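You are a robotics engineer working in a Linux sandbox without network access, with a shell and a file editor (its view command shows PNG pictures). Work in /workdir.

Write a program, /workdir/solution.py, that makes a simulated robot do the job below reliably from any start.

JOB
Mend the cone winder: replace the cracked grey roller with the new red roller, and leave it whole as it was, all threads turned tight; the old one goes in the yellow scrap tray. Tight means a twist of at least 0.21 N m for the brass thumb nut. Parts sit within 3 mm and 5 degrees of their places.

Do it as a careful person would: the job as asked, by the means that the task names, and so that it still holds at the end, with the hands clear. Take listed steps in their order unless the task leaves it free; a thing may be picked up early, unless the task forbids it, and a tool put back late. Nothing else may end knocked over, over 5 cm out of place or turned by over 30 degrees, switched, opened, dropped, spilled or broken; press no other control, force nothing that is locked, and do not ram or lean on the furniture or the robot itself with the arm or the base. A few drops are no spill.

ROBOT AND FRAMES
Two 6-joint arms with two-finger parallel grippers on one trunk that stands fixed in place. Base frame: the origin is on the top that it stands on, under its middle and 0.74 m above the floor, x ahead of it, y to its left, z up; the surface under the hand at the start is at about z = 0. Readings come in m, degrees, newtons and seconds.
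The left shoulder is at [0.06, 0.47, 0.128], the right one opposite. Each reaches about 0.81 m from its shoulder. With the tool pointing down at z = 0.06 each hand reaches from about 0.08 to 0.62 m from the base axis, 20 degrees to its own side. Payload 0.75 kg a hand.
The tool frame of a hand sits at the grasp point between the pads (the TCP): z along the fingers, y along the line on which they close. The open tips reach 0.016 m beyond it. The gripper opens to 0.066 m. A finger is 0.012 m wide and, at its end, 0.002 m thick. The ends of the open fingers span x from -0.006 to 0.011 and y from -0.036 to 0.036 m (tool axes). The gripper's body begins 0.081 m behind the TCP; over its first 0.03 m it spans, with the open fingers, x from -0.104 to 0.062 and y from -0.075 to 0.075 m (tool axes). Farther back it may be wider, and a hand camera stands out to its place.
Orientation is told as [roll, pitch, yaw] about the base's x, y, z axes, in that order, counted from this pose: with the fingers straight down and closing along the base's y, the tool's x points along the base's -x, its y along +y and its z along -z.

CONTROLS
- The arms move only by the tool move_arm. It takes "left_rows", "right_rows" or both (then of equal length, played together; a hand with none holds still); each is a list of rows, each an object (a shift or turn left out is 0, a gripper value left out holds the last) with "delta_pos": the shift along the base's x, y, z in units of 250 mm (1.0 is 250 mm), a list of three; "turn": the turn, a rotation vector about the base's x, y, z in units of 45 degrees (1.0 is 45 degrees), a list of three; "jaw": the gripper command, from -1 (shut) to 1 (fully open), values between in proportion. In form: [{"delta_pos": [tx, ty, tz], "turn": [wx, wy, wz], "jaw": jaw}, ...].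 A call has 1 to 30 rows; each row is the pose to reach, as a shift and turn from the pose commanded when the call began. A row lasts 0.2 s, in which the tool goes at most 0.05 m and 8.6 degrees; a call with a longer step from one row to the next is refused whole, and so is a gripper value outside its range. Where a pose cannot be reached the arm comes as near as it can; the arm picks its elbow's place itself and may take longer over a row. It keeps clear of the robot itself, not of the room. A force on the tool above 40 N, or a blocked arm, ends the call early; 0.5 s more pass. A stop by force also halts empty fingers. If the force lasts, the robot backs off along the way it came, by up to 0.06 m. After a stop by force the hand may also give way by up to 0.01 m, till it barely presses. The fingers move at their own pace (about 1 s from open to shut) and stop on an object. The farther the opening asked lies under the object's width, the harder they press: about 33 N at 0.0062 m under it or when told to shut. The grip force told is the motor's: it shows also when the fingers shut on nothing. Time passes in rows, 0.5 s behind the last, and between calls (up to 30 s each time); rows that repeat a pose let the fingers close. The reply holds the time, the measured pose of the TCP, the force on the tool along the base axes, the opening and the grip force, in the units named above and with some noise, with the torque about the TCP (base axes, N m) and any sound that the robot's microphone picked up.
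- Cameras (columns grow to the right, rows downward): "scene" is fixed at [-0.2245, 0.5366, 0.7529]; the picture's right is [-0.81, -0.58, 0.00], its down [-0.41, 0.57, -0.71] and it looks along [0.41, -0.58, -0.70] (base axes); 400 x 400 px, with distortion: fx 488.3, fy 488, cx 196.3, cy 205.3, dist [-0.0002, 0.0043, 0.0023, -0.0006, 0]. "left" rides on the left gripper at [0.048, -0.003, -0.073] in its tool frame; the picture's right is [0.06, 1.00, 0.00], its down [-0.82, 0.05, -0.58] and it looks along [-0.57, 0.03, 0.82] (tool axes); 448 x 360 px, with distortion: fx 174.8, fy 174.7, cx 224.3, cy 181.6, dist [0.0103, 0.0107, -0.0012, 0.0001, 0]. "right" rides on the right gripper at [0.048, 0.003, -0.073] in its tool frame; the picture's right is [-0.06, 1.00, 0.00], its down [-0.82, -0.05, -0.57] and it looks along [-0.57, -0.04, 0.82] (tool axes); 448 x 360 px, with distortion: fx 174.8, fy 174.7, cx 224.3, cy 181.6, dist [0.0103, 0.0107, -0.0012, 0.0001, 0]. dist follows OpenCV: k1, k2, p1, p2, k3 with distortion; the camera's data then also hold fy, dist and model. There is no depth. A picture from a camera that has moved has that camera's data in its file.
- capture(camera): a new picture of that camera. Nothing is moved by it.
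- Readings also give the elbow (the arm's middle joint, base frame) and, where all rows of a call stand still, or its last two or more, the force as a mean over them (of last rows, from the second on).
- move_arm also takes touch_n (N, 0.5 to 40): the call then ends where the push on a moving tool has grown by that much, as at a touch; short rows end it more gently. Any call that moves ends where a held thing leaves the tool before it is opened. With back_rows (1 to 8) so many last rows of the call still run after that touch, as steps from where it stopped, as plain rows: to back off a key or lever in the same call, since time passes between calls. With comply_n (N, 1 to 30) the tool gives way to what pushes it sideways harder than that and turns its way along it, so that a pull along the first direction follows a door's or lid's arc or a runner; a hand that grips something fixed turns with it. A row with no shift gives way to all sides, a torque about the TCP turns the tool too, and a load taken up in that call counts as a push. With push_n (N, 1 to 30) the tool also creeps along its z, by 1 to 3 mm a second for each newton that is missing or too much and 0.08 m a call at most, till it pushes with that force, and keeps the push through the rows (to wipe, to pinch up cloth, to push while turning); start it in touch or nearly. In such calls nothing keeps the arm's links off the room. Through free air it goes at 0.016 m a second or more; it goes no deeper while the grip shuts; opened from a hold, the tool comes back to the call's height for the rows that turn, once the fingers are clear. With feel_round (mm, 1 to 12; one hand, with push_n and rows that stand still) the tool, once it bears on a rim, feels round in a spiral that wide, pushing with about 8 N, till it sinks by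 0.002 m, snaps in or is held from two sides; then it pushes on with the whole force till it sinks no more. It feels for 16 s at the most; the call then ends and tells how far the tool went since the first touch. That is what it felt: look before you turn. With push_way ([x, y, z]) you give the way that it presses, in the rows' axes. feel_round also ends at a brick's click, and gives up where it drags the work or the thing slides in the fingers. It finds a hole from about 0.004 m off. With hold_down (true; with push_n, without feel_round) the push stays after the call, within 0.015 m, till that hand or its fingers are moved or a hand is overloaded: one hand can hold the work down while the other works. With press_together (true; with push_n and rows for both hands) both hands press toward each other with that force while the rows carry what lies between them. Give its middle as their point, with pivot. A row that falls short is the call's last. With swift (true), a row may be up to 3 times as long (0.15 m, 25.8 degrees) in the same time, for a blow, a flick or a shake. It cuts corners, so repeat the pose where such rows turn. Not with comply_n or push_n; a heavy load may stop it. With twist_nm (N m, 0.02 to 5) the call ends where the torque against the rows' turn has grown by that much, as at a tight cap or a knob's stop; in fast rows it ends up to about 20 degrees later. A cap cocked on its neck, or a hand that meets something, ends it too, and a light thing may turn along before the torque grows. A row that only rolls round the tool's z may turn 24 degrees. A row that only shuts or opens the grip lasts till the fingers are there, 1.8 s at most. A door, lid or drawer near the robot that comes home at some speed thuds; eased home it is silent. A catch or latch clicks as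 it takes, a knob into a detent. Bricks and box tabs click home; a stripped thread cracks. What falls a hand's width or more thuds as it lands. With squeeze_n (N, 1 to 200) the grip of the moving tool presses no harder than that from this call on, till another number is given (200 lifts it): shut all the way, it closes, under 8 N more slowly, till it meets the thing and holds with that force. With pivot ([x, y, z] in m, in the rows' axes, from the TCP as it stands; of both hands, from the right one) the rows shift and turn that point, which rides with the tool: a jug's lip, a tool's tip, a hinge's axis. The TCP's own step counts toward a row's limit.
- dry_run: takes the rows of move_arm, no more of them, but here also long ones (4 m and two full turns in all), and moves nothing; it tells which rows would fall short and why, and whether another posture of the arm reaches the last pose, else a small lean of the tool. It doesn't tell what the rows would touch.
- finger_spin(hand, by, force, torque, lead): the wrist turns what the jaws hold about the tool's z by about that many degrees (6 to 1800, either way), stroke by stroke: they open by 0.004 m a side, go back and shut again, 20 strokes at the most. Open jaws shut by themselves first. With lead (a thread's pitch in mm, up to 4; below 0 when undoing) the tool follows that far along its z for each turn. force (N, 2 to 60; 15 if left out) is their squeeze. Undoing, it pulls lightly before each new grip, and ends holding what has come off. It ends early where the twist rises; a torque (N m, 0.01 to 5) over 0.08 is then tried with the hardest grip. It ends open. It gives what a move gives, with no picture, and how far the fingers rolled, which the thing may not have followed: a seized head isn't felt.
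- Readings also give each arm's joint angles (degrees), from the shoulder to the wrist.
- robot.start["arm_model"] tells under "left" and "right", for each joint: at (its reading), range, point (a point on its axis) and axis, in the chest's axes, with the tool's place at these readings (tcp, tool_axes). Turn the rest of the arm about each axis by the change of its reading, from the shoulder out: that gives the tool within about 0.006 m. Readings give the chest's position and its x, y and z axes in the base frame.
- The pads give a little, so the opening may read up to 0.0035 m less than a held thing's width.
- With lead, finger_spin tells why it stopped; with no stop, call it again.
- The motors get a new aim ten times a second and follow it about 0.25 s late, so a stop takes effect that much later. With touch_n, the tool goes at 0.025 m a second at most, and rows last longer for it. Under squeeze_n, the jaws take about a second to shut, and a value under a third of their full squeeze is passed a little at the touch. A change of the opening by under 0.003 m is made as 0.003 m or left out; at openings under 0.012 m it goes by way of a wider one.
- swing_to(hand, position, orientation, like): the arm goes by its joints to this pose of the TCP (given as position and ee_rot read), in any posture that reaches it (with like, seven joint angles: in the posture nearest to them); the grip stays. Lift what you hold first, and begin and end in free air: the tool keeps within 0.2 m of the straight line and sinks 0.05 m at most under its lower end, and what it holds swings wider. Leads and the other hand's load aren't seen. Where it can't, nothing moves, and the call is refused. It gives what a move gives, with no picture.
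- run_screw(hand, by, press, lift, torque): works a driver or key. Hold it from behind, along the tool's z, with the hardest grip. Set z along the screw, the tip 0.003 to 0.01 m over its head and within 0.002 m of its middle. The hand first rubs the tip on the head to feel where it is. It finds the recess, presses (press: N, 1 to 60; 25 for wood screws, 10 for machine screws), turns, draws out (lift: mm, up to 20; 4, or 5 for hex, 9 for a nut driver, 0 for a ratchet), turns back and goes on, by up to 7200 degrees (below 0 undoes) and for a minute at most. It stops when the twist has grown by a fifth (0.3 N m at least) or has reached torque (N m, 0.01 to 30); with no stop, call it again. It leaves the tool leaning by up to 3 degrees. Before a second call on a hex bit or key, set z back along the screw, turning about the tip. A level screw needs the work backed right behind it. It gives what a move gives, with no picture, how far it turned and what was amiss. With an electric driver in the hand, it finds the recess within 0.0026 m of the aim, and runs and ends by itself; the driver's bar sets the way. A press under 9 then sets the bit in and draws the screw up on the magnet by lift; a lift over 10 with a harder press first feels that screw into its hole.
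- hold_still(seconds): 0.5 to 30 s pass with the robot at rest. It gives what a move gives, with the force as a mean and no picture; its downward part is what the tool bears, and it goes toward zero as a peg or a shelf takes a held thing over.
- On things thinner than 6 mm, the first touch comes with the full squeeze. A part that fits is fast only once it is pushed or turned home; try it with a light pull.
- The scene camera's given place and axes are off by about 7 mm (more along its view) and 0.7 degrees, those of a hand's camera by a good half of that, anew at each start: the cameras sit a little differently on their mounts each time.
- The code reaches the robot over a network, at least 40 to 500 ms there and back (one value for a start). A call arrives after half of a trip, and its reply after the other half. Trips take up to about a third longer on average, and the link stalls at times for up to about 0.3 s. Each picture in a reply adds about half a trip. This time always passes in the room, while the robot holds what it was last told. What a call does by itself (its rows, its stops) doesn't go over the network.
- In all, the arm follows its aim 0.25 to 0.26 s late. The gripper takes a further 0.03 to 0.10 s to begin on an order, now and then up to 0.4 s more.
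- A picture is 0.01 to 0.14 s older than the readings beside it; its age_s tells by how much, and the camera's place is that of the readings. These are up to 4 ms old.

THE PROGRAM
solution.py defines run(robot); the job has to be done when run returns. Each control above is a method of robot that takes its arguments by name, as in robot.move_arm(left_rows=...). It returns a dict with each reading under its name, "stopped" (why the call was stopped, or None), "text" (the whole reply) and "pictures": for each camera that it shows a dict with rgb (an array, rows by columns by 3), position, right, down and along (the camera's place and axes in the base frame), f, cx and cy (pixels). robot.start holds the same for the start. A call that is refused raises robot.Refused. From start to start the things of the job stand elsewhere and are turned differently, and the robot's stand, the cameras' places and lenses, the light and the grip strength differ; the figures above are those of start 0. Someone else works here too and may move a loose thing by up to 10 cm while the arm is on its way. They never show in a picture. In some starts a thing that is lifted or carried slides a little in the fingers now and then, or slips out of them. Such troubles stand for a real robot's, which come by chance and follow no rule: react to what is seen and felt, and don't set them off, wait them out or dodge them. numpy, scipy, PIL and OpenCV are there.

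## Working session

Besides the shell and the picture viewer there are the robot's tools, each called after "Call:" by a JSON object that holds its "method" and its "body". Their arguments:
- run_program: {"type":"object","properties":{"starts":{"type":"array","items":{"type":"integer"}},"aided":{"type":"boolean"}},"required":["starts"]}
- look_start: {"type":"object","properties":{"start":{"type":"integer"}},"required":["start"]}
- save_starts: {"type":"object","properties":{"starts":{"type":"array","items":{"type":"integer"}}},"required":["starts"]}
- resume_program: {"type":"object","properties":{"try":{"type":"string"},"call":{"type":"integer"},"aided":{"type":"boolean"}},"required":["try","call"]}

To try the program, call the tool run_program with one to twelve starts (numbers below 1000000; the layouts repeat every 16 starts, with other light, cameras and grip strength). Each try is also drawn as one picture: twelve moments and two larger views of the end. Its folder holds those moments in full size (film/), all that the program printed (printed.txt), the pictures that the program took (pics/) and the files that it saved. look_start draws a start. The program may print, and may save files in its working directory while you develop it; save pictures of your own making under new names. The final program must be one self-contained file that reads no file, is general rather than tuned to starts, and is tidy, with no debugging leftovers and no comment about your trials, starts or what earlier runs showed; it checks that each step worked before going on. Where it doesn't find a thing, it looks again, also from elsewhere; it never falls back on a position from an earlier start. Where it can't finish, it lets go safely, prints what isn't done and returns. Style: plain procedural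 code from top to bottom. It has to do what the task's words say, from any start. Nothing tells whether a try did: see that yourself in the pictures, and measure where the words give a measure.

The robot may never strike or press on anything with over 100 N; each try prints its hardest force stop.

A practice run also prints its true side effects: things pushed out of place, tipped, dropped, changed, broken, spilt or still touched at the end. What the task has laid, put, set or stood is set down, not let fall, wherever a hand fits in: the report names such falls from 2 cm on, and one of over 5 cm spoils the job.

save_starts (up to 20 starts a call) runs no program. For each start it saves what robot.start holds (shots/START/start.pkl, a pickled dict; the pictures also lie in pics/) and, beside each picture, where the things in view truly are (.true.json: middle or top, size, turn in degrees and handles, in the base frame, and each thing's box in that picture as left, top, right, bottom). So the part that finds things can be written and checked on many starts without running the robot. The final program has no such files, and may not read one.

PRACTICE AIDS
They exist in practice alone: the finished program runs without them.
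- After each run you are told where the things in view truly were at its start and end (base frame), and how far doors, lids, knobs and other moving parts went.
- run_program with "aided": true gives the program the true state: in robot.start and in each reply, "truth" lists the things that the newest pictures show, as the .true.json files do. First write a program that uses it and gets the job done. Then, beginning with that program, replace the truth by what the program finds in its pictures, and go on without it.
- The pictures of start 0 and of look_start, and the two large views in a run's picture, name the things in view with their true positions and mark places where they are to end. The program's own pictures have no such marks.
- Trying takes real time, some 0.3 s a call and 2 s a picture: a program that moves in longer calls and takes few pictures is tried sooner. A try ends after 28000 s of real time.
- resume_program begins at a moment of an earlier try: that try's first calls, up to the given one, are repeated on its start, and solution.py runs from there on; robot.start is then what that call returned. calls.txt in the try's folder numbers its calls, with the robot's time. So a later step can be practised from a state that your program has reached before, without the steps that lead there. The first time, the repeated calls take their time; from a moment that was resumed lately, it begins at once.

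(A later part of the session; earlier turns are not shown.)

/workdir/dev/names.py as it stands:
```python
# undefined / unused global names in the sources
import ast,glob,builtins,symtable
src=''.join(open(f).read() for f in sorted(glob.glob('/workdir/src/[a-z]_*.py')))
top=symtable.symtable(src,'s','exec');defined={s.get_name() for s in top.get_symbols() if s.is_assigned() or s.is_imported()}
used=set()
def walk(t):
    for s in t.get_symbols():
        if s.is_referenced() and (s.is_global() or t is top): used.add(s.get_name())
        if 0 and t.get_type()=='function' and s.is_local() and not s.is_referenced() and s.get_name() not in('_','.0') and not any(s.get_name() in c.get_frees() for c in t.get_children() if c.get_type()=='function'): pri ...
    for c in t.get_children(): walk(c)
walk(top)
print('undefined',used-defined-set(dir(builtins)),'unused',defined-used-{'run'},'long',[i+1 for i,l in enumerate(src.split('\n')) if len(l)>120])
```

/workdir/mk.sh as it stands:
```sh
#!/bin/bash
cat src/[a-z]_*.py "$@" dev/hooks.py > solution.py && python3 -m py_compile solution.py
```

```bash
cd /workdir && cat src/f_job.py | sed -n 420,871p
```

```text
    lookouts = sorted(LOOKOUTS[arm.name] + [tuple(last[:2, 3])], key=lambda at: np.hypot(*(at - last[:2, 3])))
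    while lookouts and not sighting:
        x, y = lookouts.pop(0)
        arm.jaw = 1.0
        for _, pose in see_loose(job, arm, look_down(job, arm, x, y, 0.2), name, flat(x, y), 0.22, 0.4, 10)[:4]:
            if not sighting and all(apart(pose, other) > 0.02 for other in tried):
                tried.append(pose)
                sighting = close_in(job, arm, name, pose)
    must(sighting, "the %s is not to be seen within reach" % name)
    job.places[name] = sighting
    return sighting


# ---------------------------------------------------------------- taking and setting down

TURNING_LEAN = -40 * DEG  # a quarter turn from this lean keeps the gripper off the table


def shut_on(arm, kind, grip, squeeze=25):
    before = arm.width
    set_jaw(arm, 0, squeeze_n=squeeze)
    if abs(arm.width - FORMS[kind].width) > 3 * MM:
        set_jaw(arm, before)
        raise Trouble("the fingers missed the %s" % kind)
    arm.held, arm.grip = kind, grip


def let_go(arm, margin=0.016):
    set_jaw(arm, FORMS[arm.held].width + margin)
    arm.held, arm.tied = None, False


def foot(arm):
    return arm.grip[:3, 3]


def lean_of(arm):
    """How far the hand leans when the part in it rests as it did."""
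    return -np.arcsin(arm.grip[0, 2])


def refind(view, kind, pose, sigma):
    """The better fit of a form on the table near this pose, by its edges or by its silhouette."""
    shape, mask = FORMS[kind].shape, hidden(view)
    fits = [fit(seen, shape, pose, sigma, mask, (8, 5, 3, 2, 2)) for seen in (view, silhouette(view))]
    return max(fits, key=lambda found: found.share)


def take_from_table(job, arm, name):
    """Takes a loose part from above; one that lies ready on the turning spot is taken with the hand leaning."""
    kind, pose = locate(job, arm, name)
    spot, goal = job.spots["turning"], reach_for(job, arm, name, kind, pose)
    must(goal is not None, "there is no room for the fingers beside the %s" % name)
    pose = squared(kind, pose, yaw_of(pose if FORMS[kind].period == ONE_WAY else goal))
    if kind != name and apart(pose, spot) < 0.025 and abs(yaw_of(pose) - yaw_of(spot)) < 20 * DEG:
        move(arm, raised(pose @ inverse(grip_on(kind, TURNING_LEAN)), 0.025))
        found = refind(capture(arm), kind, pose, RESTING)
        must(is_good(found, 15, 0.4), "the %s is not where it was" % name)
        pose = level(found.pose, found.pose[2, 3])
        goal = pose @ inverse(grip_on(kind, TURNING_LEAN))
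    must(slide(arm, goal, PAD) and settle(arm, goal, PAD, height=1 * MM), "the hand did not get down to the %s" % name)
    shut_on(arm, kind, inverse(arm.pose) @ pose)
    arm.grip[1, 3] = 0
    del job.places[name]
    move(arm, raised(arm.pose, 0.02), pace=0.01)


def set_down(job, arm, name, spot):
    """Lowers the held part onto a spot until it rests there, lets go and draws back."""
    go_over(job, arm, spot @ inverse(arm.grip))
    move(arm, raised(spot, 0.02) @ inverse(arm.grip), pace=0.02)
    see_grip(arm, capture(arm))
    move(arm, raised(spot, 0.008) @ inverse(arm.grip), pace=0.005)
    slide(arm, raised(spot, -10 * MM) @ inverse(arm.grip), foot(arm), 3.5 * MM, 2.5)
    job.places[name] = arm.held, level(arm.pose @ arm.grip, spot[2, 3])
    let_go(arm)
    move(arm, raised(arm.pose, 0.035), pace=0.01)


def check_place(job, arm, name):
    kind, pose = job.places[name]
    found = refind(capture(arm), kind, pose, LOOSE)
    must(is_good(found, 30, 0.45), "the %s is not where it was put" % name)
    job.places[name] = kind, found.pose


def lay_on_turning_spot(job, arm, name):
    """Lays a fallen part ready for turning or, where the hand has taken it leaning, gives it a quarter turn."""
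    spot = job.spots["turning"]
    if arm.held != name and abs(lean_of(arm) - TURNING_LEAN) < 6 * DEG:
        spot = spot @ frame(turn([0, -np.pi / 2, 0]), (0, 0, -corners_of(*FORMS[arm.held].shape)[:, 0].min()))
    set_down(job, arm, name, spot)


# ---------------------------------------------------------------- parts on the winder

def on_winder(arm, name, grip, lift=0.0, yaw=0.0, aside=(0, 0)):
    """The tool's pose that has a part, held so, this far over its place on the winder."""
    return arm.winder @ PARTS[name].seat @ flat(*aside, yaw, lift) @ inverse(grip)


def over_seat(arm):
    """The held part's pose, seen from its place on the winder."""
    return inverse(arm.winder @ PARTS[arm.held].seat) @ arm.pose @ arm.grip


def lift_of(arm):
    return over_seat(arm)[2, 3]


def way_in(arm, name):
    """The grip on a part on the winder and its yaw; the left hand has to lean to reach that far."""
    if arm.name == "right":
        return grip_on(name), 0.0
    seat = arm.winder @ PARTS[name].seat
    return grip_on(name, max(lean_to(arm, *seat[:2, 3]), 0)), polar(arm, seat[:3, 3])[1] - yaw_of(seat)


def come_down_to(job, arm, name):
    """Brings the open fingers round a part that sits on the winder."""
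    (grip, yaw), lift = way_in(arm, name), job.fitted[name]
    arm.jaw = 1.0
    go_over(job, arm, on_winder(arm, name, grip, lift, yaw))
    look(job, arm)
    arm.jaw = 2 * opening_for(name) / OPEN - 1
    move(arm, on_winder(arm, name, grip, lift + 0.03, yaw))
    look(job, arm)
    must(slide(arm, on_winder(arm, name, grip, lift, yaw), PAD), "the hand did not get down to the %s" % name)


def draw_off(job, arm):
    """Lifts the held part straight up until it is clear of the winder; False if it sticks."""
    name = arm.held
    clear = (0.058 if "nut" in name else 0.098) + 8 * MM - PARTS[name].seat[2, 3]
    goal = on_winder(arm, name, arm.grip, clear, yaw_of(over_seat(arm)))
    went = slide(arm, goal, foot(arm), (3 if "nut" in name else 8) * MM, 7)
    check_hold(arm)
    if went:
        arm.tied = False
        job.fitted.pop(name, None)
        look(job, arm)
    return went


def take_off(job, arm, name):
    come_down_to(job, arm, name)
    grip, yaw = way_in(arm, name)
    goal = on_winder(arm, name, grip, job.fitted[name], yaw)
    must(settle(arm, goal, PAD, 0.5 * MM), "the hand did not get round the %s" % name)
    shut_on(arm, name, inverse(arm.pose) @ goal @ grip)
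    arm.tied = True
    look(job, arm)
    must(draw_off(job, arm), "the %s sticks" % name)


TRIES = np.array([(0, 0), (0, 0), (0, 0), (0, -1), (1, 0), (0, 1), (-1, 0), (0, 0), (1, 1), (-1, -1), (1, -1),
                  (-1, 1), (2, 0), (0, 2), (-2, 0), (0, -2)]) * 0.7 * MM


def pass_tip(job, arm, tip):
    """Lowers the held part over a tip; where it is blocked, it allows for how it landed and tries round about."""
    name, drift = arm.held, np.zeros(2)
    entry = tip - PARTS[name].seat[2, 3]
    if lift_of(arm) < entry - 2.5 * MM:
        return
    for aside in TRIES:
        if lift_of(arm) < entry + 2 * MM:
            dip(arm, lift_of(arm) - entry - 4 * MM)
        else:
            slide(arm, on_winder(arm, name, arm.grip, entry + 4 * MM), foot(arm))
        look(job, arm)
        settle(arm, on_winder(arm, name, arm.grip, entry + 3 * MM, 0, aside - drift), foot(arm), 0.3 * MM)
        arm.tied = True
        dip(arm, lift_of(arm) - entry + 7 * MM)
        look(job, arm)
        if lift_of(arm) < entry - 2.8 * MM:
            return
        drift = np.clip(drift + 0.4 * (over_seat(arm)[:2, 3] - aside), -1.5 * MM, 1.5 * MM)
    raise Trouble("the %s does not go on" % name)


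def put_on(job, arm):
    """Lowers the held part onto its place, a nut onto the start of its thread, and lets go."""
    name = arm.held
    rest = FREE if "nut" in name else 0.0
    go_over(job, arm, on_winder(arm, name, arm.grip))
    look(job, arm)
    if rest:
        move(arm, on_winder(arm, name, arm.grip, 0.022), pace=0.02)
    for tip in PARTS[name].tips:
        pass_tip(job, arm, tip)
    for _ in range(2):
        if lift_of(arm) > rest + 1 * MM:
            slide(arm, on_winder(arm, name, arm.grip, rest - 4 * MM), foot(arm), (3 if rest else 6) * MM, 6)
            look(job, arm)
    must(lift_of(arm) < 8 * MM, "the %s does not go down" % name)
    let_go(arm, 0.009 if rest else 0.016)
    job.fitted[name] = rest


def check_seat(job, arm, name):
    if lowest(arm, arm.pose) < PARTS[name].seat[2, 3] + FORMS[name].hold:
        slide(arm, raised(arm.pose, 0.02), PAD, 0.01)
    offset = seat_offset(job, arm, name, [0.0])
    must(offset is not None and np.linalg.norm(offset[:3]) < 2.5 * MM, "the %s does not sit in its place" % name)


# ---------------------------------------------------------------- the thumb nuts

SWING = 45 * DEG     # the open fingers clear the roller's pin within this roll to either side
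FACET = 45 * DEG     # the turn from one of a nut's flats to the next
STEP = 0.23 * MM     # what a stroke from side to side lifts a nut
FREE = 5.5 * MM      # the length of the thread
TIGHT = 0.38         # the wrist's torque, its own friction included, at a nut that is well over 0.21 N m


def grip_nut(job, arm, name, yaw):
    grip = grip_on(name)
    goal = on_winder(arm, name, grip, job.fitted[name], yaw)
    must(settle(arm, goal, PAD, 0.8 * MM, 2.5 * MM, 6), "the hand is held up at the %s" % name)
    shut_on(arm, name, inverse(arm.pose) @ goal @ grip, 200)
    arm.tied = True


def roll(arm, by, **options):
    """Turns the hand about its own axis, counter-clockwise from above, the other joints slack."""
    q = arm.q.copy()
    q[5] += by * np.sign(forward(arm, q)[1][5, 5])
    return step_to(arm, q, **options)


def unscrew(job, arm, name):
    come_down_to(job, arm, name)
    for stroke in range(int(job.fitted[name] / STEP) + 1, 45):
        grip_nut(job, arm, name, -SWING)
        must(roll(arm, 2 * SWING), "the %s does not turn" % name)
        job.fitted[name] = min(stroke * STEP, FREE)
        let_go(arm, 0.009)
        if stroke % 5 == 1:
            look(job, arm)
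        if stroke > 24 and stroke % 3 == 0:
            grip_nut(job, arm, name, 0.0)
            look(job, arm)
            if draw_off(job, arm):
                return
            let_go(arm, 0.009)
    raise Trouble("the %s does not come off" % name)


def run_down(job, arm, name):
    """Turns a nut clockwise, stroke by stroke, until it meets the bar; gives the hand's yaw there."""
    for stroke in range(1, 40):
        grip_nut(job, arm, name, SWING)
        free = roll(arm, -2 * SWING, twist_nm=0.25)
        yaw = yaw_of(over_seat(arm))
        let_go(arm, 0.009)
        job.fitted[name] = max(job.fitted[name] - STEP, 0)
        if stroke % 4 == 0 or not free:
            offset = seat_offset(job, arm, name, [job.fitted[name]])
            must(offset is not None, "the %s is not on its stud" % name)
            job.fitted[name] = np.clip(offset[2], 0, FREE)
            if not free and offset[2] < 1.2 * MM:
                return yaw
    raise Trouble("the %s does not run down" % name)


def tighten(job, arm, name, yaw):
    """Turns a nut on by its flats, in small steps, until two readings in a row show it tight; gives their torque."""
    job.fitted[name] = 0.0
    for _ in range(4):
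        grip_nut(job, arm, name, yaw % FACET)
        torques = [0.0]
        while len(torques) < 14 and min(torques[-2:]) < TIGHT:
            goal = on_winder(arm, name, grip_on(name), 0, yaw_of(over_seat(arm)) - 2.5 * DEG)
            must(nudge(arm, goal, PAD, 0), "the hand is held up at the %s" % name)
            torques.append(arm.reply[arm.name + "_ft_torque"][2])
        yaw = yaw_of(over_seat(arm))
        let_go(arm, 0.009)
        if min(torques[-2:]) >= TIGHT:
            return np.mean(torques[-2:])
        look(job, arm)
    raise Trouble("the %s does not get tight" % name)


# ---------------------------------------------------------------- the steps of the job

def prepare(job, arm, name):
    """Moves the other arm out of the way, finds the winder and calibrates this arm on it."""
    retire(job, job.left if arm is job.right else job.right)
    if arm is job.right:
        go_over(job, arm, shift(0.2, -0.2, 0.26) @ down(0))
    find_winder(job, arm, UNKNOWN)
    must(survey(job, arm), "the %s arm's looks at the winder don't agree" % arm.name)
    arm.jaw = 1.0
    if arm is job.right:
        find_spare(job, arm, "red roller")
        choose_spots(job, arm)


def sits_upright(arm, name):
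    return arm.held == name and see_grip(arm, capture(arm)) and -arm.grip[2, 2] > np.cos(10 * DEG)


def fetch(job, arm, name):
    """Gets the part into the hand from wherever it is; one that has fallen over and goes back on is righted."""
    if not arm.held and name in job.fitted:
        (unscrew if "nut" in name else take_off)(job, arm, name)
    for _ in range(7):
        if arm.held and (name == "grey roller" or sits_upright(arm, name)):
            job.unsure.discard(name)
            return
        if arm.held:
            lay_on_turning_spot(job, arm, name)
        take_from_table(job, arm, name)
    raise Trouble("the %s does not stand upright" % name)


def park(job, arm, name):
    fetch(job, arm, name)
    set_down(job, arm, name, job.spots[name])
    check_place(job, arm, name)


def in_tray(arm, tray):
    """The held part's spot in the middle of the tray, turned so that the hand leans across its arm."""
    yaw = polar(arm, tray[:3, 3])[1] + 90 * DEG - yaw_of(inverse(arm.grip))
    return flat(*tray[:2, 3], yaw, 4 * MM)


def lies_in(job, arm, name, tray):
    """Whether the part shows in the tray, standing or lying."""
    arm.jaw = 1.0
    view = look_down(job, arm, *tray[:2, 3], 0.13)
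    return filled_share(view, TRAY_INSIDE, tray, hidden(view), of_hue(view, PARTS[name].hue)) > 0.015


def scrap(job, arm, name):
    tray = find_tray(job, arm)
    if name not in job.places or not lies_in(job, arm, name, tray):
        fetch(job, arm, name)
        job.spots[name] = in_tray(arm, tray)
        go_over(job, arm, job.spots[name] @ inverse(arm.grip))
        view = capture(arm)
        found = fit(view, TRAY, level(tray), UNKNOWN / 2, blind(arm, view), (12, 8, 5, 3, 2, 2))
        must(is_good(found, 50, 0.5), "the tray is not where it was")
        set_down(job, arm, name, in_tray(arm, found.pose))
        must(lies_in(job, arm, name, found.pose), "the %s is not in the tray" % name)
    retire(job, arm)


def refit(job, arm, name):
    if arm.held or job.fitted.get(name) != 0:
        fetch(job, arm, name)
        put_on(job, arm)
    check_seat(job, arm, name)


def screw_on(job, arm, name):
    if name in job.fitted:
        come_down_to(job, arm, name)
    else:
        fetch(job, arm, name)
        put_on(job, arm)
    torque = tighten(job, arm, name, run_down(job, arm, name))
    nudge(arm, on_winder(arm, name, grip_on(name)), PAD, 0)
    check_seat(job, arm, name)
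    print("The %s is tight: the wrist read %.2f N m." % (name, torque))


def recover(job, arm, name):
    """Frees the hand from the winder, and looks where the winder is now and whether the part is on it."""
    job.unsure.add(name)
    if arm.held and not holds(arm):
        job.places[name] = name, level(arm.pose)
        let_go(arm)
    if arm.tied and ("nut" in name and name in job.fitted or not draw_off(job, arm)):
        let_go(arm, 0.009)
    if apart(arm.pose, arm.winder) > 0.15 and name not in job.fitted:
        return
    grip, yaw = way_in(arm, name)
    go_over(job, arm, on_winder(arm, name, grip, 0, yaw))
    try:
        look(job, arm)
    except Trouble:
        find_winder(job, arm, LOOSE)
        go_over(job, arm, on_winder(arm, name, grip, 0, yaw))
    if not arm.held:
        set_jaw(arm, OPEN)
        tips = PARTS[name].tips - PARTS[name].seat[2, 3]
        offset = seat_offset(job, arm, name, [0.0, FREE, *tips[tips < 0.03]], (SEATED, CAUGHT))
        job.fitted.pop(name, None)
        job.places.setdefault(name, (name, level(arm.pose)))
        if offset is not None:
            del job.places[name]
            job.fitted[name] = np.clip(offset[2], 0, FREE) if "nut" in name else offset[2] * (offset[2] > 2 * MM)


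def give_up(job, arm, name):
    """Leaves what the hand holds on the winder or sets it down, and takes the hand away."""
    for _ in range(3):
        try:
            if arm.held and holds(arm) and not arm.tied:
                set_down(job, arm, name, job.spots[name if arm is job.left else "turning"])
            if arm.held:
                let_go(arm, 0.009)
            retire(job, arm)
            return
        except (Trouble, arm.robot.Refused) as trouble:
            print("The hand is not clear yet: %s." % trouble)


STEPS = [
    ("calibrate the right arm", prepare, "right", None),
    ("take off the cone core", park, "right", "core"),
    ("unscrew the far nut", park, "right", "far nut"),
    ("unscrew the near nut", park, "right", "near nut"),
    ("take off the bar", park, "right", "bar"),
    ("calibrate the left arm", prepare, "left", None),
    ("put the grey roller in the tray", scrap, "left", "grey roller"),
    ("fit the red roller", refit, "right", "red roller"),
    ("put the bar back", refit, "right", "bar"),
    ("screw the far nut tight", screw_on, "right", "far nut"),
    ("screw the near nut tight", screw_on, "right", "near nut"),
    ("put the cone core back", refit, "right", "core"),
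    ("take the hand away", lambda job, arm, name: retire(job, arm), "right", None),
]


def carry_out(job, step, arm, name):
    for attempt in range(6):
        try:
            if attempt and name:
                recover(job, arm, name)
            step(job, arm, name)
            return True
        except (Trouble, arm.robot.Refused) as trouble:
            print("Trouble: %s." % trouble)
    give_up(job, arm, name)
    return False


def run(robot):
    # What is known of the parts: the lifts of those on the winder, the forms and poses of the loose ones, where each
    # is to be put down, and which may not stand upright.
    job = SimpleNamespace(left=make_arm(robot, "left"), right=make_arm(robot, "right"),
                          fitted={name: 0.0 for name in PARTS if name != "red roller"}, places={}, spots={},
                          unsure={"red roller"})
    for done, (_, step, side, name) in enumerate(STEPS):
        if not carry_out(job, step, getattr(job, side), name):
            print("Not done: %s." % "; ".join(text for text, *_ in STEPS[done:]))
            return
    print("The winder is mended.")
```

```bash
cd /workdir && cat src/d_model.py src/b_arm.py
```

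```text
# ---------------------------------------------------------------- shapes, in mm
# The winder's frame lies on the table under the roller's pin, its x toward the yarn guide, its y along the bar.

ANY = "any"
BLUE = (0.0, -1.0, 1.0)
WARM = (0.7, 0.0, -0.7)
RED = (0.7, -0.7, 0.0)
YELLOW = (0.4, 0.3, -0.7)
DARK = (-0.3, -0.3, -0.3)


def body(low, high, tone=None, edges="tbs", reach=99, hides=True):
    """A convex body between two rings of corners; one without a tone only hides what lies behind it."""
    return SimpleNamespace(low=low * MM, high=high * MM, tone=tone, edges=edges, reach=reach, hides=hides)


def cone(x, y, r0, z0, r1, z1, *args, **kwargs):
    angle = np.arange(36) * 10 * DEG
    rings = [np.c_[x + r * np.cos(angle), y + r * np.sin(angle), z + 0 * angle] for r, z in ((r0, z0), (r1, z1))]
    return body(*rings, *args, **kwargs)


def rim(x, y, r, z, tone, reach=99):
    return cone(x, y, r, z - 0.02, r, z, tone, "tb", reach, False)


def slab(x0, x1, y0, y1, z0, z1, round_by, *args, **kwargs):
    r = round_by
    corners = []
    for k, centre in enumerate([(x1 - r, y1 - r), (x0 + r, y1 - r), (x0 + r, y0 + r), (x1 - r, y0 + r)]):
        angle = (k + np.linspace(0, 1, 7 if r > 3 else 2)) * np.pi / 2
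        corners.append(centre + r * np.c_[np.cos(angle), np.sin(angle)])
    corners = np.vstack(corners)
    return body(*[np.c_[corners, np.full(len(corners), z)] for z in (z0, z1)], *args, **kwargs)


def placed(bodies, pose, reach=99):
    """The bodies at this pose; their edges count only once a fit is within reach pixels."""
    return [SimpleNamespace(**{**vars(b), "low": apply(pose, b.low), "high": apply(pose, b.high),
                               "reach": min(b.reach, reach)}) for b in bodies]


def roller_shape(tone):
    return [rim(0, 0, 4.35, 48, DARK, 5), rim(0, 0, 8, 48, ANY, 5), cone(0, 0, 8, 16, 8, 48, ANY, "s", 3),
            cone(0, 0, 20, 0, 20, 16, tone)]


CORE = [rim(0, 0, 4.55, 85, DARK, 5), rim(0, 0, 11.55, 85, ANY), cone(0, 0, 23, 0, 13.2, 83, ANY, "sb")]
NUT = [rim(0, 0, 3.35, 15, DARK, 3), rim(0, 0, 13.75, 15, ANY), cone(0, 0, 13.75, 3.5, 13.75, 15, ANY, "b", 2)]
UPTURNED_NUT = [NUT[0], cone(0, 0, 8, 11.5, 8, 15, DARK, "b", 3)] + placed(NUT[1:], shift(0, 0, -3.5 * MM))
ROLLER_SIDE = [cone(0, 0, 20, 0, 20, 16, ANY), cone(0, 0, 8, 16, 8, 48, ANY, "ts")]
BAR = [rim(0, 0, 8.8, 8, ANY, 3), rim(47, 0, 3.8, 8, ANY, 2), rim(-47, 0, 3.8, 8, ANY, 2),
       slab(-60.7, 60.7, -12.75, 12.75, 0.2, 7.9, 0.2, ANY)]
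TRAY = [slab(-67, 67, -67, 67, 2, 25, 12, YELLOW)]
TRAY_INSIDE = [slab(-55, 55, -55, 55, 14, 15, 8)]
GUIDE = [slab(69, 73, 11, 33, 82, 103, 1), cone(71, 22, 2, 19, 2, 85), cone(71, 22, 6, 14, 6, 19)]
BASE = [cone(0, 47, 9, 14, 8, 40), cone(0, -47, 9, 14, 8, 40), cone(-110, 0, 7, 32, 7, 68),
        cone(-73, 0, 52, 28.4, 52, 31.5, WARM), slab(16.35, 76.3, -42.05, -28.05, 13.98, 14, 0.1, WARM, hides=False),
        slab(-137, 81.7, -64.25, 64.25, 3.9, 13.05, 15.6, BLUE)]

# A finger's gripping face: x of its two long edges at the tip, how they spread behind it, and the tip's z.
FINGER = SimpleNamespace(far=-2.5 * MM, near=8.2 * MM, spread=0.303, tip=17.5 * MM, back=0.7 * MM, taper=0.06)


ROUND, BOTH_WAYS, ONE_WAY = 0.0, np.pi, 2 * np.pi  # the turn after which a thing looks the same again


def form(shape, hold, width, period=ROUND, aside=2.5):
    """A part as it rests: the height at which the pads take it, how far off the wrist's axis, and the opening."""
    return SimpleNamespace(shape=shape, hold=hold * MM, width=width * MM, period=period, aside=aside * MM)


def lying(shape, tilt, at, width, period=ONE_WAY):
    """The form of a part that has fallen toward x and is taken this far up its axis."""
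    tilted = placed(shape, frame(turn([0, tilt * DEG, 0])) @ shift(0, 0, -at * MM))
    height = -corners_of(*tilted)[:, 2].min()
    return form(placed(tilted, shift(0, 0, height)), height / MM + 3, width, period)


FORMS = {
    "core": form(CORE, 54, 34.7),
    "far nut": form(NUT, 14.5, 26.4, aside=0),
    "near nut": form(NUT, 14.5, 26.4, aside=0),
    "bar": form(BAR, 10.5, 25.2, BOTH_WAYS),
    "grey roller": form(roller_shape(ANY), 38, 15.0),
    "red roller": form(roller_shape(RED), 38, 15.0),
    "lying core": lying([cone(0, 0, 23, 0, 13, 85, ANY)], 96.7, 45, 36.5),
    "upturned nut": form(UPTURNED_NUT, 13, 26.4),
    "nut on its rim": lying([cone(0, 0, 13.5, 0, 13.5, 11.5, ANY)], 90, 5.75, 26.4, BOTH_WAYS),
    "roller on its rim": lying(ROLLER_SIDE, 90, 10, 39),
    "lying roller": lying(ROLLER_SIDE, 110.6, 10, 39),
}


def part(seat, tips, hue, falls):
    return SimpleNamespace(seat=seat, tips=np.array(tips) * MM, hue=hue, falls=falls)


# Each part: its foot's place on the winder (turned as the hand comes), the heights of the tips that it has to pass on
# its way down, its hue, and the forms that it may have after a fall.
PARTS = {
    "core": part(flat(0, 0, 180 * DEG, 0.056), [98, 66], (0.05, 0.08), ["lying core"]),
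    "far nut": part(flat(0, 0.047, 90 * DEG, 0.048), [58], (0.31, 1.0), ["upturned nut", "nut on its rim"]),
    "near nut": part(flat(0, -0.047, 90 * DEG, 0.048), [58], (0.31, 1.0), ["upturned nut", "nut on its rim"]),
    "bar": part(flat(0, 0, 90 * DEG, 0.040), [66, 58, 48], (0.05, 0.06), []),
    "grey roller": part(flat(0, 0, 180 * DEG, 0.018), [98], (0.08, 0.12), ["roller on its rim", "lying roller"]),
    "red roller": part(flat(0, 0, 180 * DEG, 0.018), [98], (1.0, 0.25), ["roller on its rim", "lying roller"]),
}
PAD = (0, 0, 0.008)  # the middle of the pads' grip, in the tool's frame


def grip_on(name, lean=0.0):
    """The pose in the tool's frame in which a form is taken."""
    return inverse(shift(0, 0, FORMS[name].hold) @ down(0, lean) @ shift(-FORMS[name].aside, 0, -PAD[2]))


def winder_bodies(fitted, before=None, reach=0):
    """The winder with parts at these lifts over their seats, front to back; with before, only what hides that part."""
    roller = any("roller" in name for name in fitted)
    posts = [cone(0, y, 3, 48 if "bar" in fitted else 40, 3, 58) for y in (47, -47)]
    pin = [cone(0, 0, 4, 66, 4, 98), cone(0, 0, 8, 48, 8, 66)] if roller else [cone(0, 0, 4, 18, 4, 98)]
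    bodies = list(GUIDE)
    for name, each in PARTS.items():
        bodies += {"far nut": pin, "bar": posts}.get(name, [])
        if name == before:
            return bodies
        if name in fitted:
            bodies += placed(FORMS[name].shape, raised(each.seat, fitted[name]), reach)
    return bodies + BASE


def finger_hulls(width):
    def section(side, z, x0, x1, thick):
        return [[x, side * (width / 2 + y * MM), z * MM] for x in (x0 * MM, x1 * MM) for y in (0, thick)]

    hulls = []
    for side in (-1, 1):
        hulls.append(np.array(section(side, 17.5, -2.5, 9, 3) + section(side, -50, -23, 30, 33)))
        hulls.append(np.array(section(side, -45, -21, 36, 36) + section(side, -66, -42, 36, 36)))
    return hulls


def finger_edges(width):
    """Points on the edges of both gripping faces, and the edges' directions."""
    f = FINGER
    points, tangents = [], []
    for side in (-1, 1):
        far, near = np.linspace(3, 58, 22) * MM, np.linspace(3, 38, 16) * MM
        across = f.far + (f.near - f.far) * np.linspace(0.2, 0.8, 6)
        for x, behind, tangent in [(f.far - f.spread * far, far, [-f.spread, 0, -1]),
                                   (f.near + f.spread * near, near, [-f.spread, 0, 1]),
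                                   (across, 0 * across, [-1, 0, 0])]:
            points.append(np.c_[x, side * (width / 2 + f.back + f.taper * behind), f.tip - behind])
            tangents.append(np.tile(side * np.array(tangent), (len(x), 1)))
    return np.vstack(points), np.vstack(tangents)


# ---------------------------------------------------------------- arms

JOINTS = [0, 1, 3, 4, 5, 6]                                     # the third reading is no joint
RUB = np.array([0.27, 0.7, 2.1, 0.08, 0.37, 0.05])              # each joint's friction, in N m
LOAD_RUB = np.array([0, 0.29, 0, 0, 0, 0])                      # and how much more per N m of weight
TRAIL = np.array([0.5, 0.39, 0.145, 0.8, 0.33, 3.0]) * DEG      # how far it trails its command per N m of that
SAG = np.array([0, 0.14, 0.07, 0, 0, 0]) * DEG                  # per N m of weight, seen by the motors
LEAST = np.array([0, 0.5, 0.2, 0, 0, 0]) * DEG                  # the heavy joints make no smaller steps
FELT = [1, 2, 4]                                                # the joints whose friction shows in the readings
OPEN = 0.066

# An arm's calibration: camera mount (6), joint zeros (6), unread flex per N m (6).
CAL_MEAN = np.r_[np.zeros(12), np.array([0, 0.05, 0.05, 0.3, 0.3, 0]) * DEG]
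CAL_SIGMA = np.r_[[4 * MM] * 3, [0.4 * DEG] * 3, [2.5 * DEG] * 6,
                  np.array([0.001, 0.04, 0.04, 0.4, 0.4, 0.001]) * DEG]


def read_pose(reply, name):
    rot = Rotation.from_euler("xyz", reply[name + "_ee_rot"], degrees=True).as_matrix()
    return frame(rot, reply[name + "_position"]) @ down(0)


def camera_pose(picture):
    return frame(squared_up([picture["right"], picture["down"], picture["along"]]), picture["position"])


def make_arm(robot, name):
    start = robot.start
    model = start["arm_model"][name]
    chest = frame(squared_up(start["chest axes"]), start["chest position"])
    axes = np.array(model["axis"])[JOINTS] @ chest[:3, :3].T
    arm = SimpleNamespace(
        robot=robot, name=name, zero=np.array(model["at"])[JOINTS] * DEG,
        axes=axes / np.linalg.norm(axes, axis=1)[:, None], points=apply(chest, np.array(model["point"])[JOINTS]),
        home=chest @ frame(squared_up(model["tool_axes"]), model["tcp"]),
        mount=inverse(read_pose(start, name)) @ camera_pose(start["pictures"][name]),
        cal=CAL_MEAN.copy(), play=np.zeros(6), jaw=1.0, held=None, grip=None, tied=False, winder=None)
    take_reply(arm, start)
    arm.aim = aim_for(arm, arm.q, arm.play)
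    return arm


def forward(arm, q):
    """The tool's pose, the Jacobian and the joints' places at these joint angles."""
    pose, axes, points = np.eye(4), [], []
    for axis, point, angle in zip(arm.axes, arm.points, q - arm.zero):
        axes.append(pose[:3, :3] @ axis)
        points.append(apply(pose, point))
        rot = turn(axis * angle)
        pose = pose @ frame(rot, point - rot @ point)
    pose = pose @ arm.home
    axes, points = np.array(axes), np.array(points)
    return pose, np.vstack([np.cross(axes, pose[:3, 3] - points).T, axes.T]), points


def backward(arm, pose, q):
    """Joint angles near q that reach the pose, or come as near as they can."""
    for _ in range(25):
        now, jac, _ = forward(arm, q)
        miss = gap(now, pose)
        if np.abs(miss).max() < 2e-5:
            break
        step = np.linalg.solve(jac.T @ jac + 1e-6 * np.eye(6), jac.T @ miss)
        q = q + step * min(1, 0.3 / np.abs(step).max())
    return q


def weight_torque(arm, q):
    pose, jac, points = forward(arm, q)
    masses = [(2, 0.8, (points[1] + points[2]) / 2), (4, 0.9, (points[2] + points[4]) / 2),
              (6, 0.9, apply(pose, [0, 0, -0.12]))]
    torque = np.zeros(6)
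    for count, mass, centre in masses:
        lever = np.cross(centre - points[:count], [0, 0, -9.81 * mass])
        torque[:count] += (jac[3:, :count].T * lever).sum(1)
    return torque


def bend(cal, torque):
    """How far the true joint angles lie from the motors' readings."""
    return cal[6:12] + cal[12:18] * torque


def true_pose(arm, q):
    return forward(arm, q + bend(arm.cal, weight_torque(arm, q)))[0]


def true_mount(arm, cal):
    return moved(arm.mount, cal[:6])


def take_reply(arm, reply):
    name = arm.name
    arm.reply = reply
    arm.q = backward(arm, read_pose(reply, name), np.array(reply[name + "_joint angles"])[JOINTS] * DEG)
    arm.pose = true_pose(arm, arm.q)
    arm.width = reply[name + "_gripper_width"]
    _, jac, points = forward(arm, arm.q)
    levers = np.cross(jac[3:].T, points[4] - points)
    arm.effort = (0.1 * weight_torque(arm, arm.q) - levers @ reply[name + "_contact_force"]
                  - jac[3:].T @ reply[name + "_ft_torque"])


def friction(arm, q):
    return RUB + LOAD_RUB * np.abs(weight_torque(arm, q))


def support(arm):
    """The upward force on the tool that the friction of shoulder and elbow doesn't explain."""
    rub = friction(arm, arm.q)
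    forces = -(arm.effort - np.clip(arm.effort, -rub, rub))[1:3] / forward(arm, arm.q)[1][2, 1:3]
    return forces[np.abs(forces).argmax()]


def aim_for(arm, q, play):
    return q + play - SAG * weight_torque(arm, q)


def joints_for(arm, pose, q):
    """The readings near q at which the tool truly has this pose."""
    offset = bend(arm.cal, weight_torque(arm, q))
    return backward(arm, pose, q + offset) - offset


def rows_for(arm, aims):
    origin = forward(arm, arm.aim)[0]
    steps = [gap(origin, forward(arm, aim)[0]) for aim in aims]
    return {arm.name + "_rows": [{"delta_pos": list(step[:3] / 0.25), "turn": list(step[3:] / (45 * DEG)),
                                  "jaw": arm.jaw} for step in steps]}


def reaches(arm, *poses):
    """Whether the arm gets through these poses with its elbow bent and without meeting the robot itself."""
    path = np.array([joints_for(arm, pose, arm.q) for pose in poses])
    return path[:, 2].min() > 45 * DEG and "short" not in arm.robot.dry_run(**rows_for(arm, path))["text"]


def send(arm, path, plays, **options):
    """Runs a path of joint angles, each commanded that far ahead of its joint as plays tell."""
    offset = arm.aim - aim_for(arm, arm.q, arm.play)
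    aims = [aim_for(arm, q, play) + offset for q, play in zip(path, plays)]
    take_reply(arm, arm.robot.move_arm(**rows_for(arm, aims), **options))
    stopped = bool(arm.reply["stopped"])
    arm.aim, arm.play = aims[-1], path[-1] + plays[-1] - arm.q
    if stopped:
        arm.play = SAG * weight_torque(arm, arm.q)
        arm.aim = arm.q
    if not arm.tied:
        band = TRAIL * friction(arm, arm.q)
        arm.play = np.clip(arm.play, -band, band)
        arm.play[FELT] = np.clip(TRAIL * arm.effort, -2 * band, 2 * band)[FELT]
        arm.aim = arm.aim + (1 if stopped else 0.2) * (aim_for(arm, arm.q, arm.play) - arm.aim)
    return not stopped


def follow(arm, poses, **options):
    """Runs through these true poses, leading each joint by its friction."""
    path, plays = [], []
    q, play = arm.q, arm.play
    for pose in poses:
        ahead = joints_for(arm, pose, q)
        band = TRAIL * friction(arm, ahead)
        play = np.clip(play + 12 * (ahead - q), -band, band)
        q = ahead
        path.append(q)
        plays.append(play)
    return send(arm, path, plays, **options)


def travel(arm, goals, pace):
    """Goes through these poses, starting and ending each call gently; pace is the longest row."""
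    poses = [arm.pose, *goals]
    ways = np.array([gap(a, b) for a, b in zip(poses, goals)])
    ends = np.r_[0, np.linalg.norm(ways.reshape(-1, 2, 3) / [[pace], [6 * DEG]], axis=2).max(1).cumsum()]
    calls = int(ends[-1] / 18) + 1
    t = np.linspace(0, 1, int(1.5 * ends[-1] / calls) + 5)[1:]
    for call in range(calls):
        marks = np.interp((call + t * t * (3 - 2 * t)) * ends[-1] / calls, ends, range(len(ends)))
        legs = np.minimum(marks.astype(int), len(ways) - 1)
        if not follow(arm, [moved(poses[k], ways[k] * (mark - k)) for k, mark in zip(legs, marks)]):
            return False
    return True


def miss_at(pose, goal, point):
    """The shift and turn left from pose to goal, at a point that rides with the tool."""
    return gap(pose @ shift(*point), goal @ shift(*point))


def step_to(arm, q, pace=2 * MM, **options):
    """A short move by the joints; one that isn't to move is left slack."""
    step, band = q - arm.q, TRAIL * friction(arm, q)
    band[1:3] += np.clip(np.sign(step) * arm.play - band, 0, [0, 1.6 * DEG, 0.6 * DEG, 0, 0, 0])[1:3]
    play = np.clip(10 * step, -band, band)
    way = gap(forward(arm, arm.q + arm.play)[0], forward(arm, q + play)[0])
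    count = int(np.clip(max(np.linalg.norm(way[:3]) / pace, np.linalg.norm(way[3:]) / (7.5 * DEG)) + 1, 2, 28))
    parts = np.r_[1:count + 1, count, count] / count
    return send(arm, [arm.q + step * u for u in parts],
                [arm.play + (play - arm.play) * min(1, 2 * u) for u in parts], **options)


def nudge(arm, goal, point=(0, 0, 0), rise=None, **options):
    """Brings the point over its goal and rises by so much, if it can be without the heavy joints."""
    goal = raised(goal, 0 if rise is None else rise - miss_at(arm.pose, goal, point)[2])
    for resting in ([], [1], [1, 2])[2 if rise == 0 else 0:]:
        q, free = arm.q.copy(), np.setdiff1d(range(6), resting)
        weight = 1 / np.array([0.1 * MM, 0.1 * MM, 0.1 * MM if 2 in free else 1, 0.4 * DEG, 0.4 * DEG, 0.1 * DEG])
        for _ in range(4):
            pose, jac = true_pose(arm, q), forward(arm, q)[1]
            jac[:3] += np.cross(jac[3:].T, pose[:3, :3] @ point).T
            miss = miss_at(pose, goal, point)
            q[free] += np.linalg.lstsq(jac[:, free] * weight[:, None], miss * weight, rcond=None)[0]
        heaviest = len(resting) + 1
        if abs(q - arm.q)[heaviest] >= LEAST[heaviest] or abs(rise or 0) > 5 * MM:
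            break
    return step_to(arm, q, **options)


def settle(arm, goal, point=(0, 0, 0), within=0.4 * MM, height=1.5 * MM, tries=8):
    """Brings the point that rides with the tool onto its place at a nearby goal; False if something is in the way."""
    for left in range(tries, 0, -1):
        miss = miss_at(arm.pose, goal, point)
        coarse = (abs(miss[2]) > height or np.hypot(*miss[3:5]) > 1 * DEG) and left > 2
        if not coarse and np.hypot(*miss[:2]) < within and abs(miss[5]) < 0.6 * DEG:
            break
        if not nudge(arm, goal, point, None if coarse else 0):
            return False
    return np.linalg.norm(miss_at(arm.pose, goal, point)[:3]) < height + 3 * MM


def slide(arm, goal, point=(0, 0, 0), stride=8 * MM, force=4):
    """Goes straight up or down to the goal, keeping the point on its upright line; False if it is held back."""
    way = np.sign(miss_at(arm.pose, goal, point)[2])
    for _ in range(int(3 * abs(miss_at(arm.pose, goal, point)[2]) / stride) + 5):
        left = way * miss_at(arm.pose, goal, point)[2]
        if left < 1.2 * MM:
            return True
        if not nudge(arm, goal, point, way * left / np.ceil(left / stride)) or -way * support(arm) > force:
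            return False
    return way * miss_at(arm.pose, goal, point)[2] < 3 * MM


def dip(arm, depth):
    """Lowers the tool a little by the shoulder alone, which keeps it best on its line."""
    q = arm.q.copy()
    q[1] -= depth / forward(arm, q)[1][2, 1]
    return step_to(arm, q)


def set_jaw(arm, width, **options):
    arm.jaw = float(np.clip(2 * width / OPEN - 1, -1, 1))
    take_reply(arm, arm.robot.move_arm(**{arm.name + "_rows": [{"jaw": arm.jaw}]}, **options))


def capture(arm):
    """A picture from the hand's camera, with the arm's state at that moment."""
    picture = arm.robot.capture(camera=arm.name)["pictures"][arm.name]
    q = backward(arm, camera_pose(picture) @ inverse(arm.mount), arm.q)
    view = SimpleNamespace(picture=picture, image=picture["rgb"].astype(np.float32), q=q,
                           torque=weight_torque(arm, q), width=arm.width)
    aim_view(arm, view)
    return view


def aim_view(arm, view):
    view.tool = forward(arm, view.q + bend(arm.cal, view.torque))[0]
    view.camera = view.tool @ true_mount(arm, arm.cal)
```

```bash
cd /workdir && ./mk.sh && cat dev/hooks.py && python3 dev/names.py
```

```text
# ======== development hooks (not part of the final program)
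import pickle as _pickle, time as _time, traceback as _tb, copy as _copy
_LOG=[];_FITS=[];_STATES=[];_J={};_DEPTH=[0]
class _Proxy:
    def __init__(s,r): s._r=r;s.start=r.start;s.Refused=r.Refused
    def __getattr__(s,n):
        f=getattr(s._r,n)
        def g(**k):
            try: r=f(**k)
            except s._r.Refused as e:
                print('REFUSED',n,e);_LOG.append((n,k,e.args));raise
            _LOG.append((n,k,r))
            extra=[l for l in r['text'].split('\n') if l and not l.startswith(('clock','left_','right_','chest','taken','stops so far')) and 'joints allow' not in l and 'stops so far' not in l]
            if (r.get('stopped') or extra) and n!='dry_run': _say('!! %s t=%s stopped=%s %s'%(n,r.get('clock'),r.get('stopped'),' | '.join(extra)[:300]))
            return r
        return g
np.set_printoptions(precision=2,suppress=True,linewidth=200)
_OUT=[]
def _say(s):
    line='%4d %s%s'%(len(_LOG),' '*_DEPTH[0],s);_OUT.append(line)
    if s.startswith(('XX','!!')) and 'torque grew' not in s and not ('out of reach' in s and sum('out of reach' in o for o in _OUT)>3): print(line[:150])
def fmt(e): return '[%s | %s]'%(' '.join('%.1f'%v for v in e[:3]*1e3),' '.join('%.1f'%v for v in e[3:]/DEG))
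_fit=fit
def fit(view,bodies,guess,sigma,mask,*a,**k):
    f=_fit(view,bodies,guess,sigma,mask,*a,**k)
    n=[i+1 for i,l in enumerate(_LOG) if l[0]=='capture' and any(p is view.picture for p in l[2]['pictures'].values())]
    found,_=match_edges(view,bodies,f.pose,mask,2);cam=inverse(f.pose)@view.camera
    _FITS.append(dict(call=n[0] if n else 0,uv=project(view,cam,found[:,:3]),miss=edge_misses(view,cam,found),share=f.share,count=f.count,pose=f.pose,guess=guess,camera=view.camera,tool=view.tool,width=view.width,nb=len(bodies),fitted=dict(_J['job'].fitted) if _J else None,sigma=sigma))
    return f
def _last(): F=_FITS[-1];return 'f%d %.2f/%d'%(len(_FITS)-1,F['share'],F['count'])
def _arm(a):
    r=a.reply;n=a.name
    return 'w %.1f F %s b %.1f Tz %.2f'%(a.width*1e3,np.round(r[n+'_contact_force']).astype(int),support(a),r[n+'_ft_torque'][2])
def _freeze(job):
    d={k:v for k,v in vars(job).items() if k not in('left','right')}
    for n in('left','right'): d[n]={k:v for k,v in vars(getattr(job,n)).items() if k not in('robot',)}
    return _copy.deepcopy(d)
def _wrap(name,after=None,head=False):
    if name not in globals(): return
    f=globals()[name]
    def g(*a,**k):
        if a and hasattr(a[0],'fitted'): _J['job']=a[0]
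        if head:
            _say('%s %s'%(name,[x for x in a if isinstance(x,str)] or ''));_DEPTH[0]+=1
            if _J: _STATES.append((len(_LOG),name,_freeze(_J['job'])))
        try: r=f(*a,**k)
        except Trouble as t:
            if not hasattr(t,'told'): t.told=1;_say('XX %s: %s'%(name,t))
            raise
        finally:
            if head: _DEPTH[0]-=1
        if after:
            s=after(r,*a,**k)
            if s: _say(s)
        return r
    g.__name__=name;globals()[name]=g
def _look(r,job,arm,*a,**k):
    s='look %s W %s'%(_last(),fmt(np.r_[arm.winder[:3,3],Rotation.from_matrix(arm.winder[:3,:3]).as_euler('xyz')]))
    if arm.held:
        F=_FITS[-2];s+=' held %.2f/%d grip %s seat %s'%(F['share'],F['count'],fmt(gap(np.eye(4),inverse(grip_on(arm.held))@arm.grip)),fmt(gap(np.eye(4),inverse(arm.winder@PARTS[arm.held].seat)@arm.pose@arm.grip)))
    return s
for _n in 'choose_spots screw_on lay_on_turning_spot close_in give_up take_off unscrew set_down take_from_table put_on run_down pass_tip draw_off locate retire tighten recover park scrap refit prepare'.split(): _wrap(_n,head=True)
_wrap('look',_look)
_wrap('slide',lambda r,arm,goal,point=(0,0,0),*a,**k:'slide %s %s %s'%(r,fmt(miss_at(arm.pose,goal,point)),_arm(arm)))
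_wrap('settle',lambda r,arm,goal,point=(0,0,0),*a,**k:'settle %s %s'%(r,fmt(miss_at(arm.pose,goal,point))) if not r or len(a)<3 else None)
_wrap('survey',lambda r,job,arm:'survey %s %s mount %s zeros %s shares %s'%(r,arm.name,fmt(arm.cal[:6]),arm.cal[6:12]/DEG,[round(F['share'],2) for F in _FITS[-8:]]))
_wrap('seat_offset',lambda r,job,arm,name,*a:'seat %s %s %s'%(name,_last(),r is not None and fmt(r)))
def _loose(r,job,arm,view,name,near,radius,*a):
    idx=[k for k,F in enumerate(_FITS) if F['call']==_FITS[-1]['call']]
    def tag(p):
        k=[k for k in idx if _FITS[k]['pose'] is p];return 'f%d %.2f/%d'%(k[0],_FITS[k[0]]['share'],_FITS[k[0]]['count']) if k else ''
    top=sorted(idx,key=lambda k:-_FITS[k]['share']*min(_FITS[k]['count'],30))[:2]
    return 'loose %s %s'%('; '.join('%s %s %d %s'%(k,(p[:3,3]*1e3).round().astype(int),round(yaw_of(p)/DEG),tag(p)) for k,p in r[:2]),'' if r else 'none, best '+str(['%s %s'%(tag(_FITS[k]['pose']),(_FITS[k]['pose'][:3,3]*1e3).round().astype(int)) for k in top]))
_wrap('see_loose',_loose)
_wrap('reach_for',lambda r,*a:'no reach' if r is None else 'reach yaw %.0f tilt %.0f'%(yaw_of(r)/DEG,np.arccos(min(1,-r[2,2]))/DEG) if abs(abs(yaw_of(r))-90*DEG)>5*DEG or r[2,2]>-0.99 else None)
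_wrap('go_over',lambda r,job,arm,goal:'carried at %.0f'%(1e3*lowest(arm,arm.pose)) if arm.held else None)
_wrap('choose_spots',lambda r,job,arm:'spots %s'%{k:v[:2,3] for k,v in job.spots.items()})
_wrap('check_place',lambda r,job,arm,name:'stands %s %s'%(_last(),fmt(gap(_FITS[-1]['guess'],_FITS[-1]['pose']))))
_wrap('dip',lambda r,arm,depth:'dip %.1f -> %s %s'%(depth*1e3,fmt(gap(np.eye(4),over_seat(arm))),_arm(arm)))
_wrap('nudge',lambda r,arm,goal,point=None,rise=None,**k:'step Tz %.2f w %.1f %s'%(arm.reply[arm.name+'_ft_torque'][2],arm.width*1e3,fmt(gap(np.eye(4),over_seat(arm)))) if arm.held and _STATES and _STATES[-1][1]=='tighten' else None)
def _roll(r,arm,by,**k):
    name=arm.held;rel=inverse(arm.winder@PARTS[name].seat)@arm.pose@grip_on(name)
    if abs(by)<10*DEG: return 'step Tz %.2f w %.1f'%(arm.reply[arm.name+'_ft_torque'][2],arm.width*1e3)
    return 'roll %s %s %s'%(r,fmt(gap(np.eye(4),rel)),_arm(arm))
_wrap('roll',_roll)
STEPS=[(t,globals().get(s.__name__,s),a,b) for t,s,a,b in STEPS]
def _thaw(d,robot):
    job=SimpleNamespace(**{'unsure':set(),**d})
    for n in('left','right'): setattr(job,n,SimpleNamespace(robot=robot,**d[n]))
    _J['job']=job
    return job
_SENDS=[];_send=send
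def send(arm,path,plays,**k):
    q0,p0=arm.q,arm.play.copy();r=_send(arm,path,plays,**k)
    _SENDS.append((len(_LOG),arm.name,q0,path[-1],p0,plays[-1],arm.q,arm.effort,arm.tied,arm.width,support(arm),arm.pose));return r
_run=run
def run(robot):
    t=_time.process_time()
    try: _run(_Proxy(robot))
    except Exception as e: print('EXC',repr(e),[(f.name,f.lineno) for f in _tb.extract_tb(e.__traceback__) if f.name!='g'])
    finally:
        open('trace.txt','w').write('\n'.join(_OUT)+'\n')
        _pickle.dump((_J.get('start',robot.start),_LOG,_FITS,_STATES,_freeze(_J['job']) if _J else None,_SENDS),open('log.pkl','wb'));print('cpu',round(_time.process_time()-t,1),'calls',len(_LOG),'pics',sum(l[0]=='capture' for l in _LOG))
_wrap('see_grip',lambda r,arm,view:'grip %s %s %s'%(r,_last(),fmt(gap(np.eye(4),inverse(grip_on(arm.held))@arm.grip))) if not r or _FITS[-1]['sigma'] is not IN_HAND or _STATES[-1][1] in('close_in',) else None)
_wrap('lies_in',lambda r,*a:'in tray %s'%r)
undefined set() unused set() long []
```

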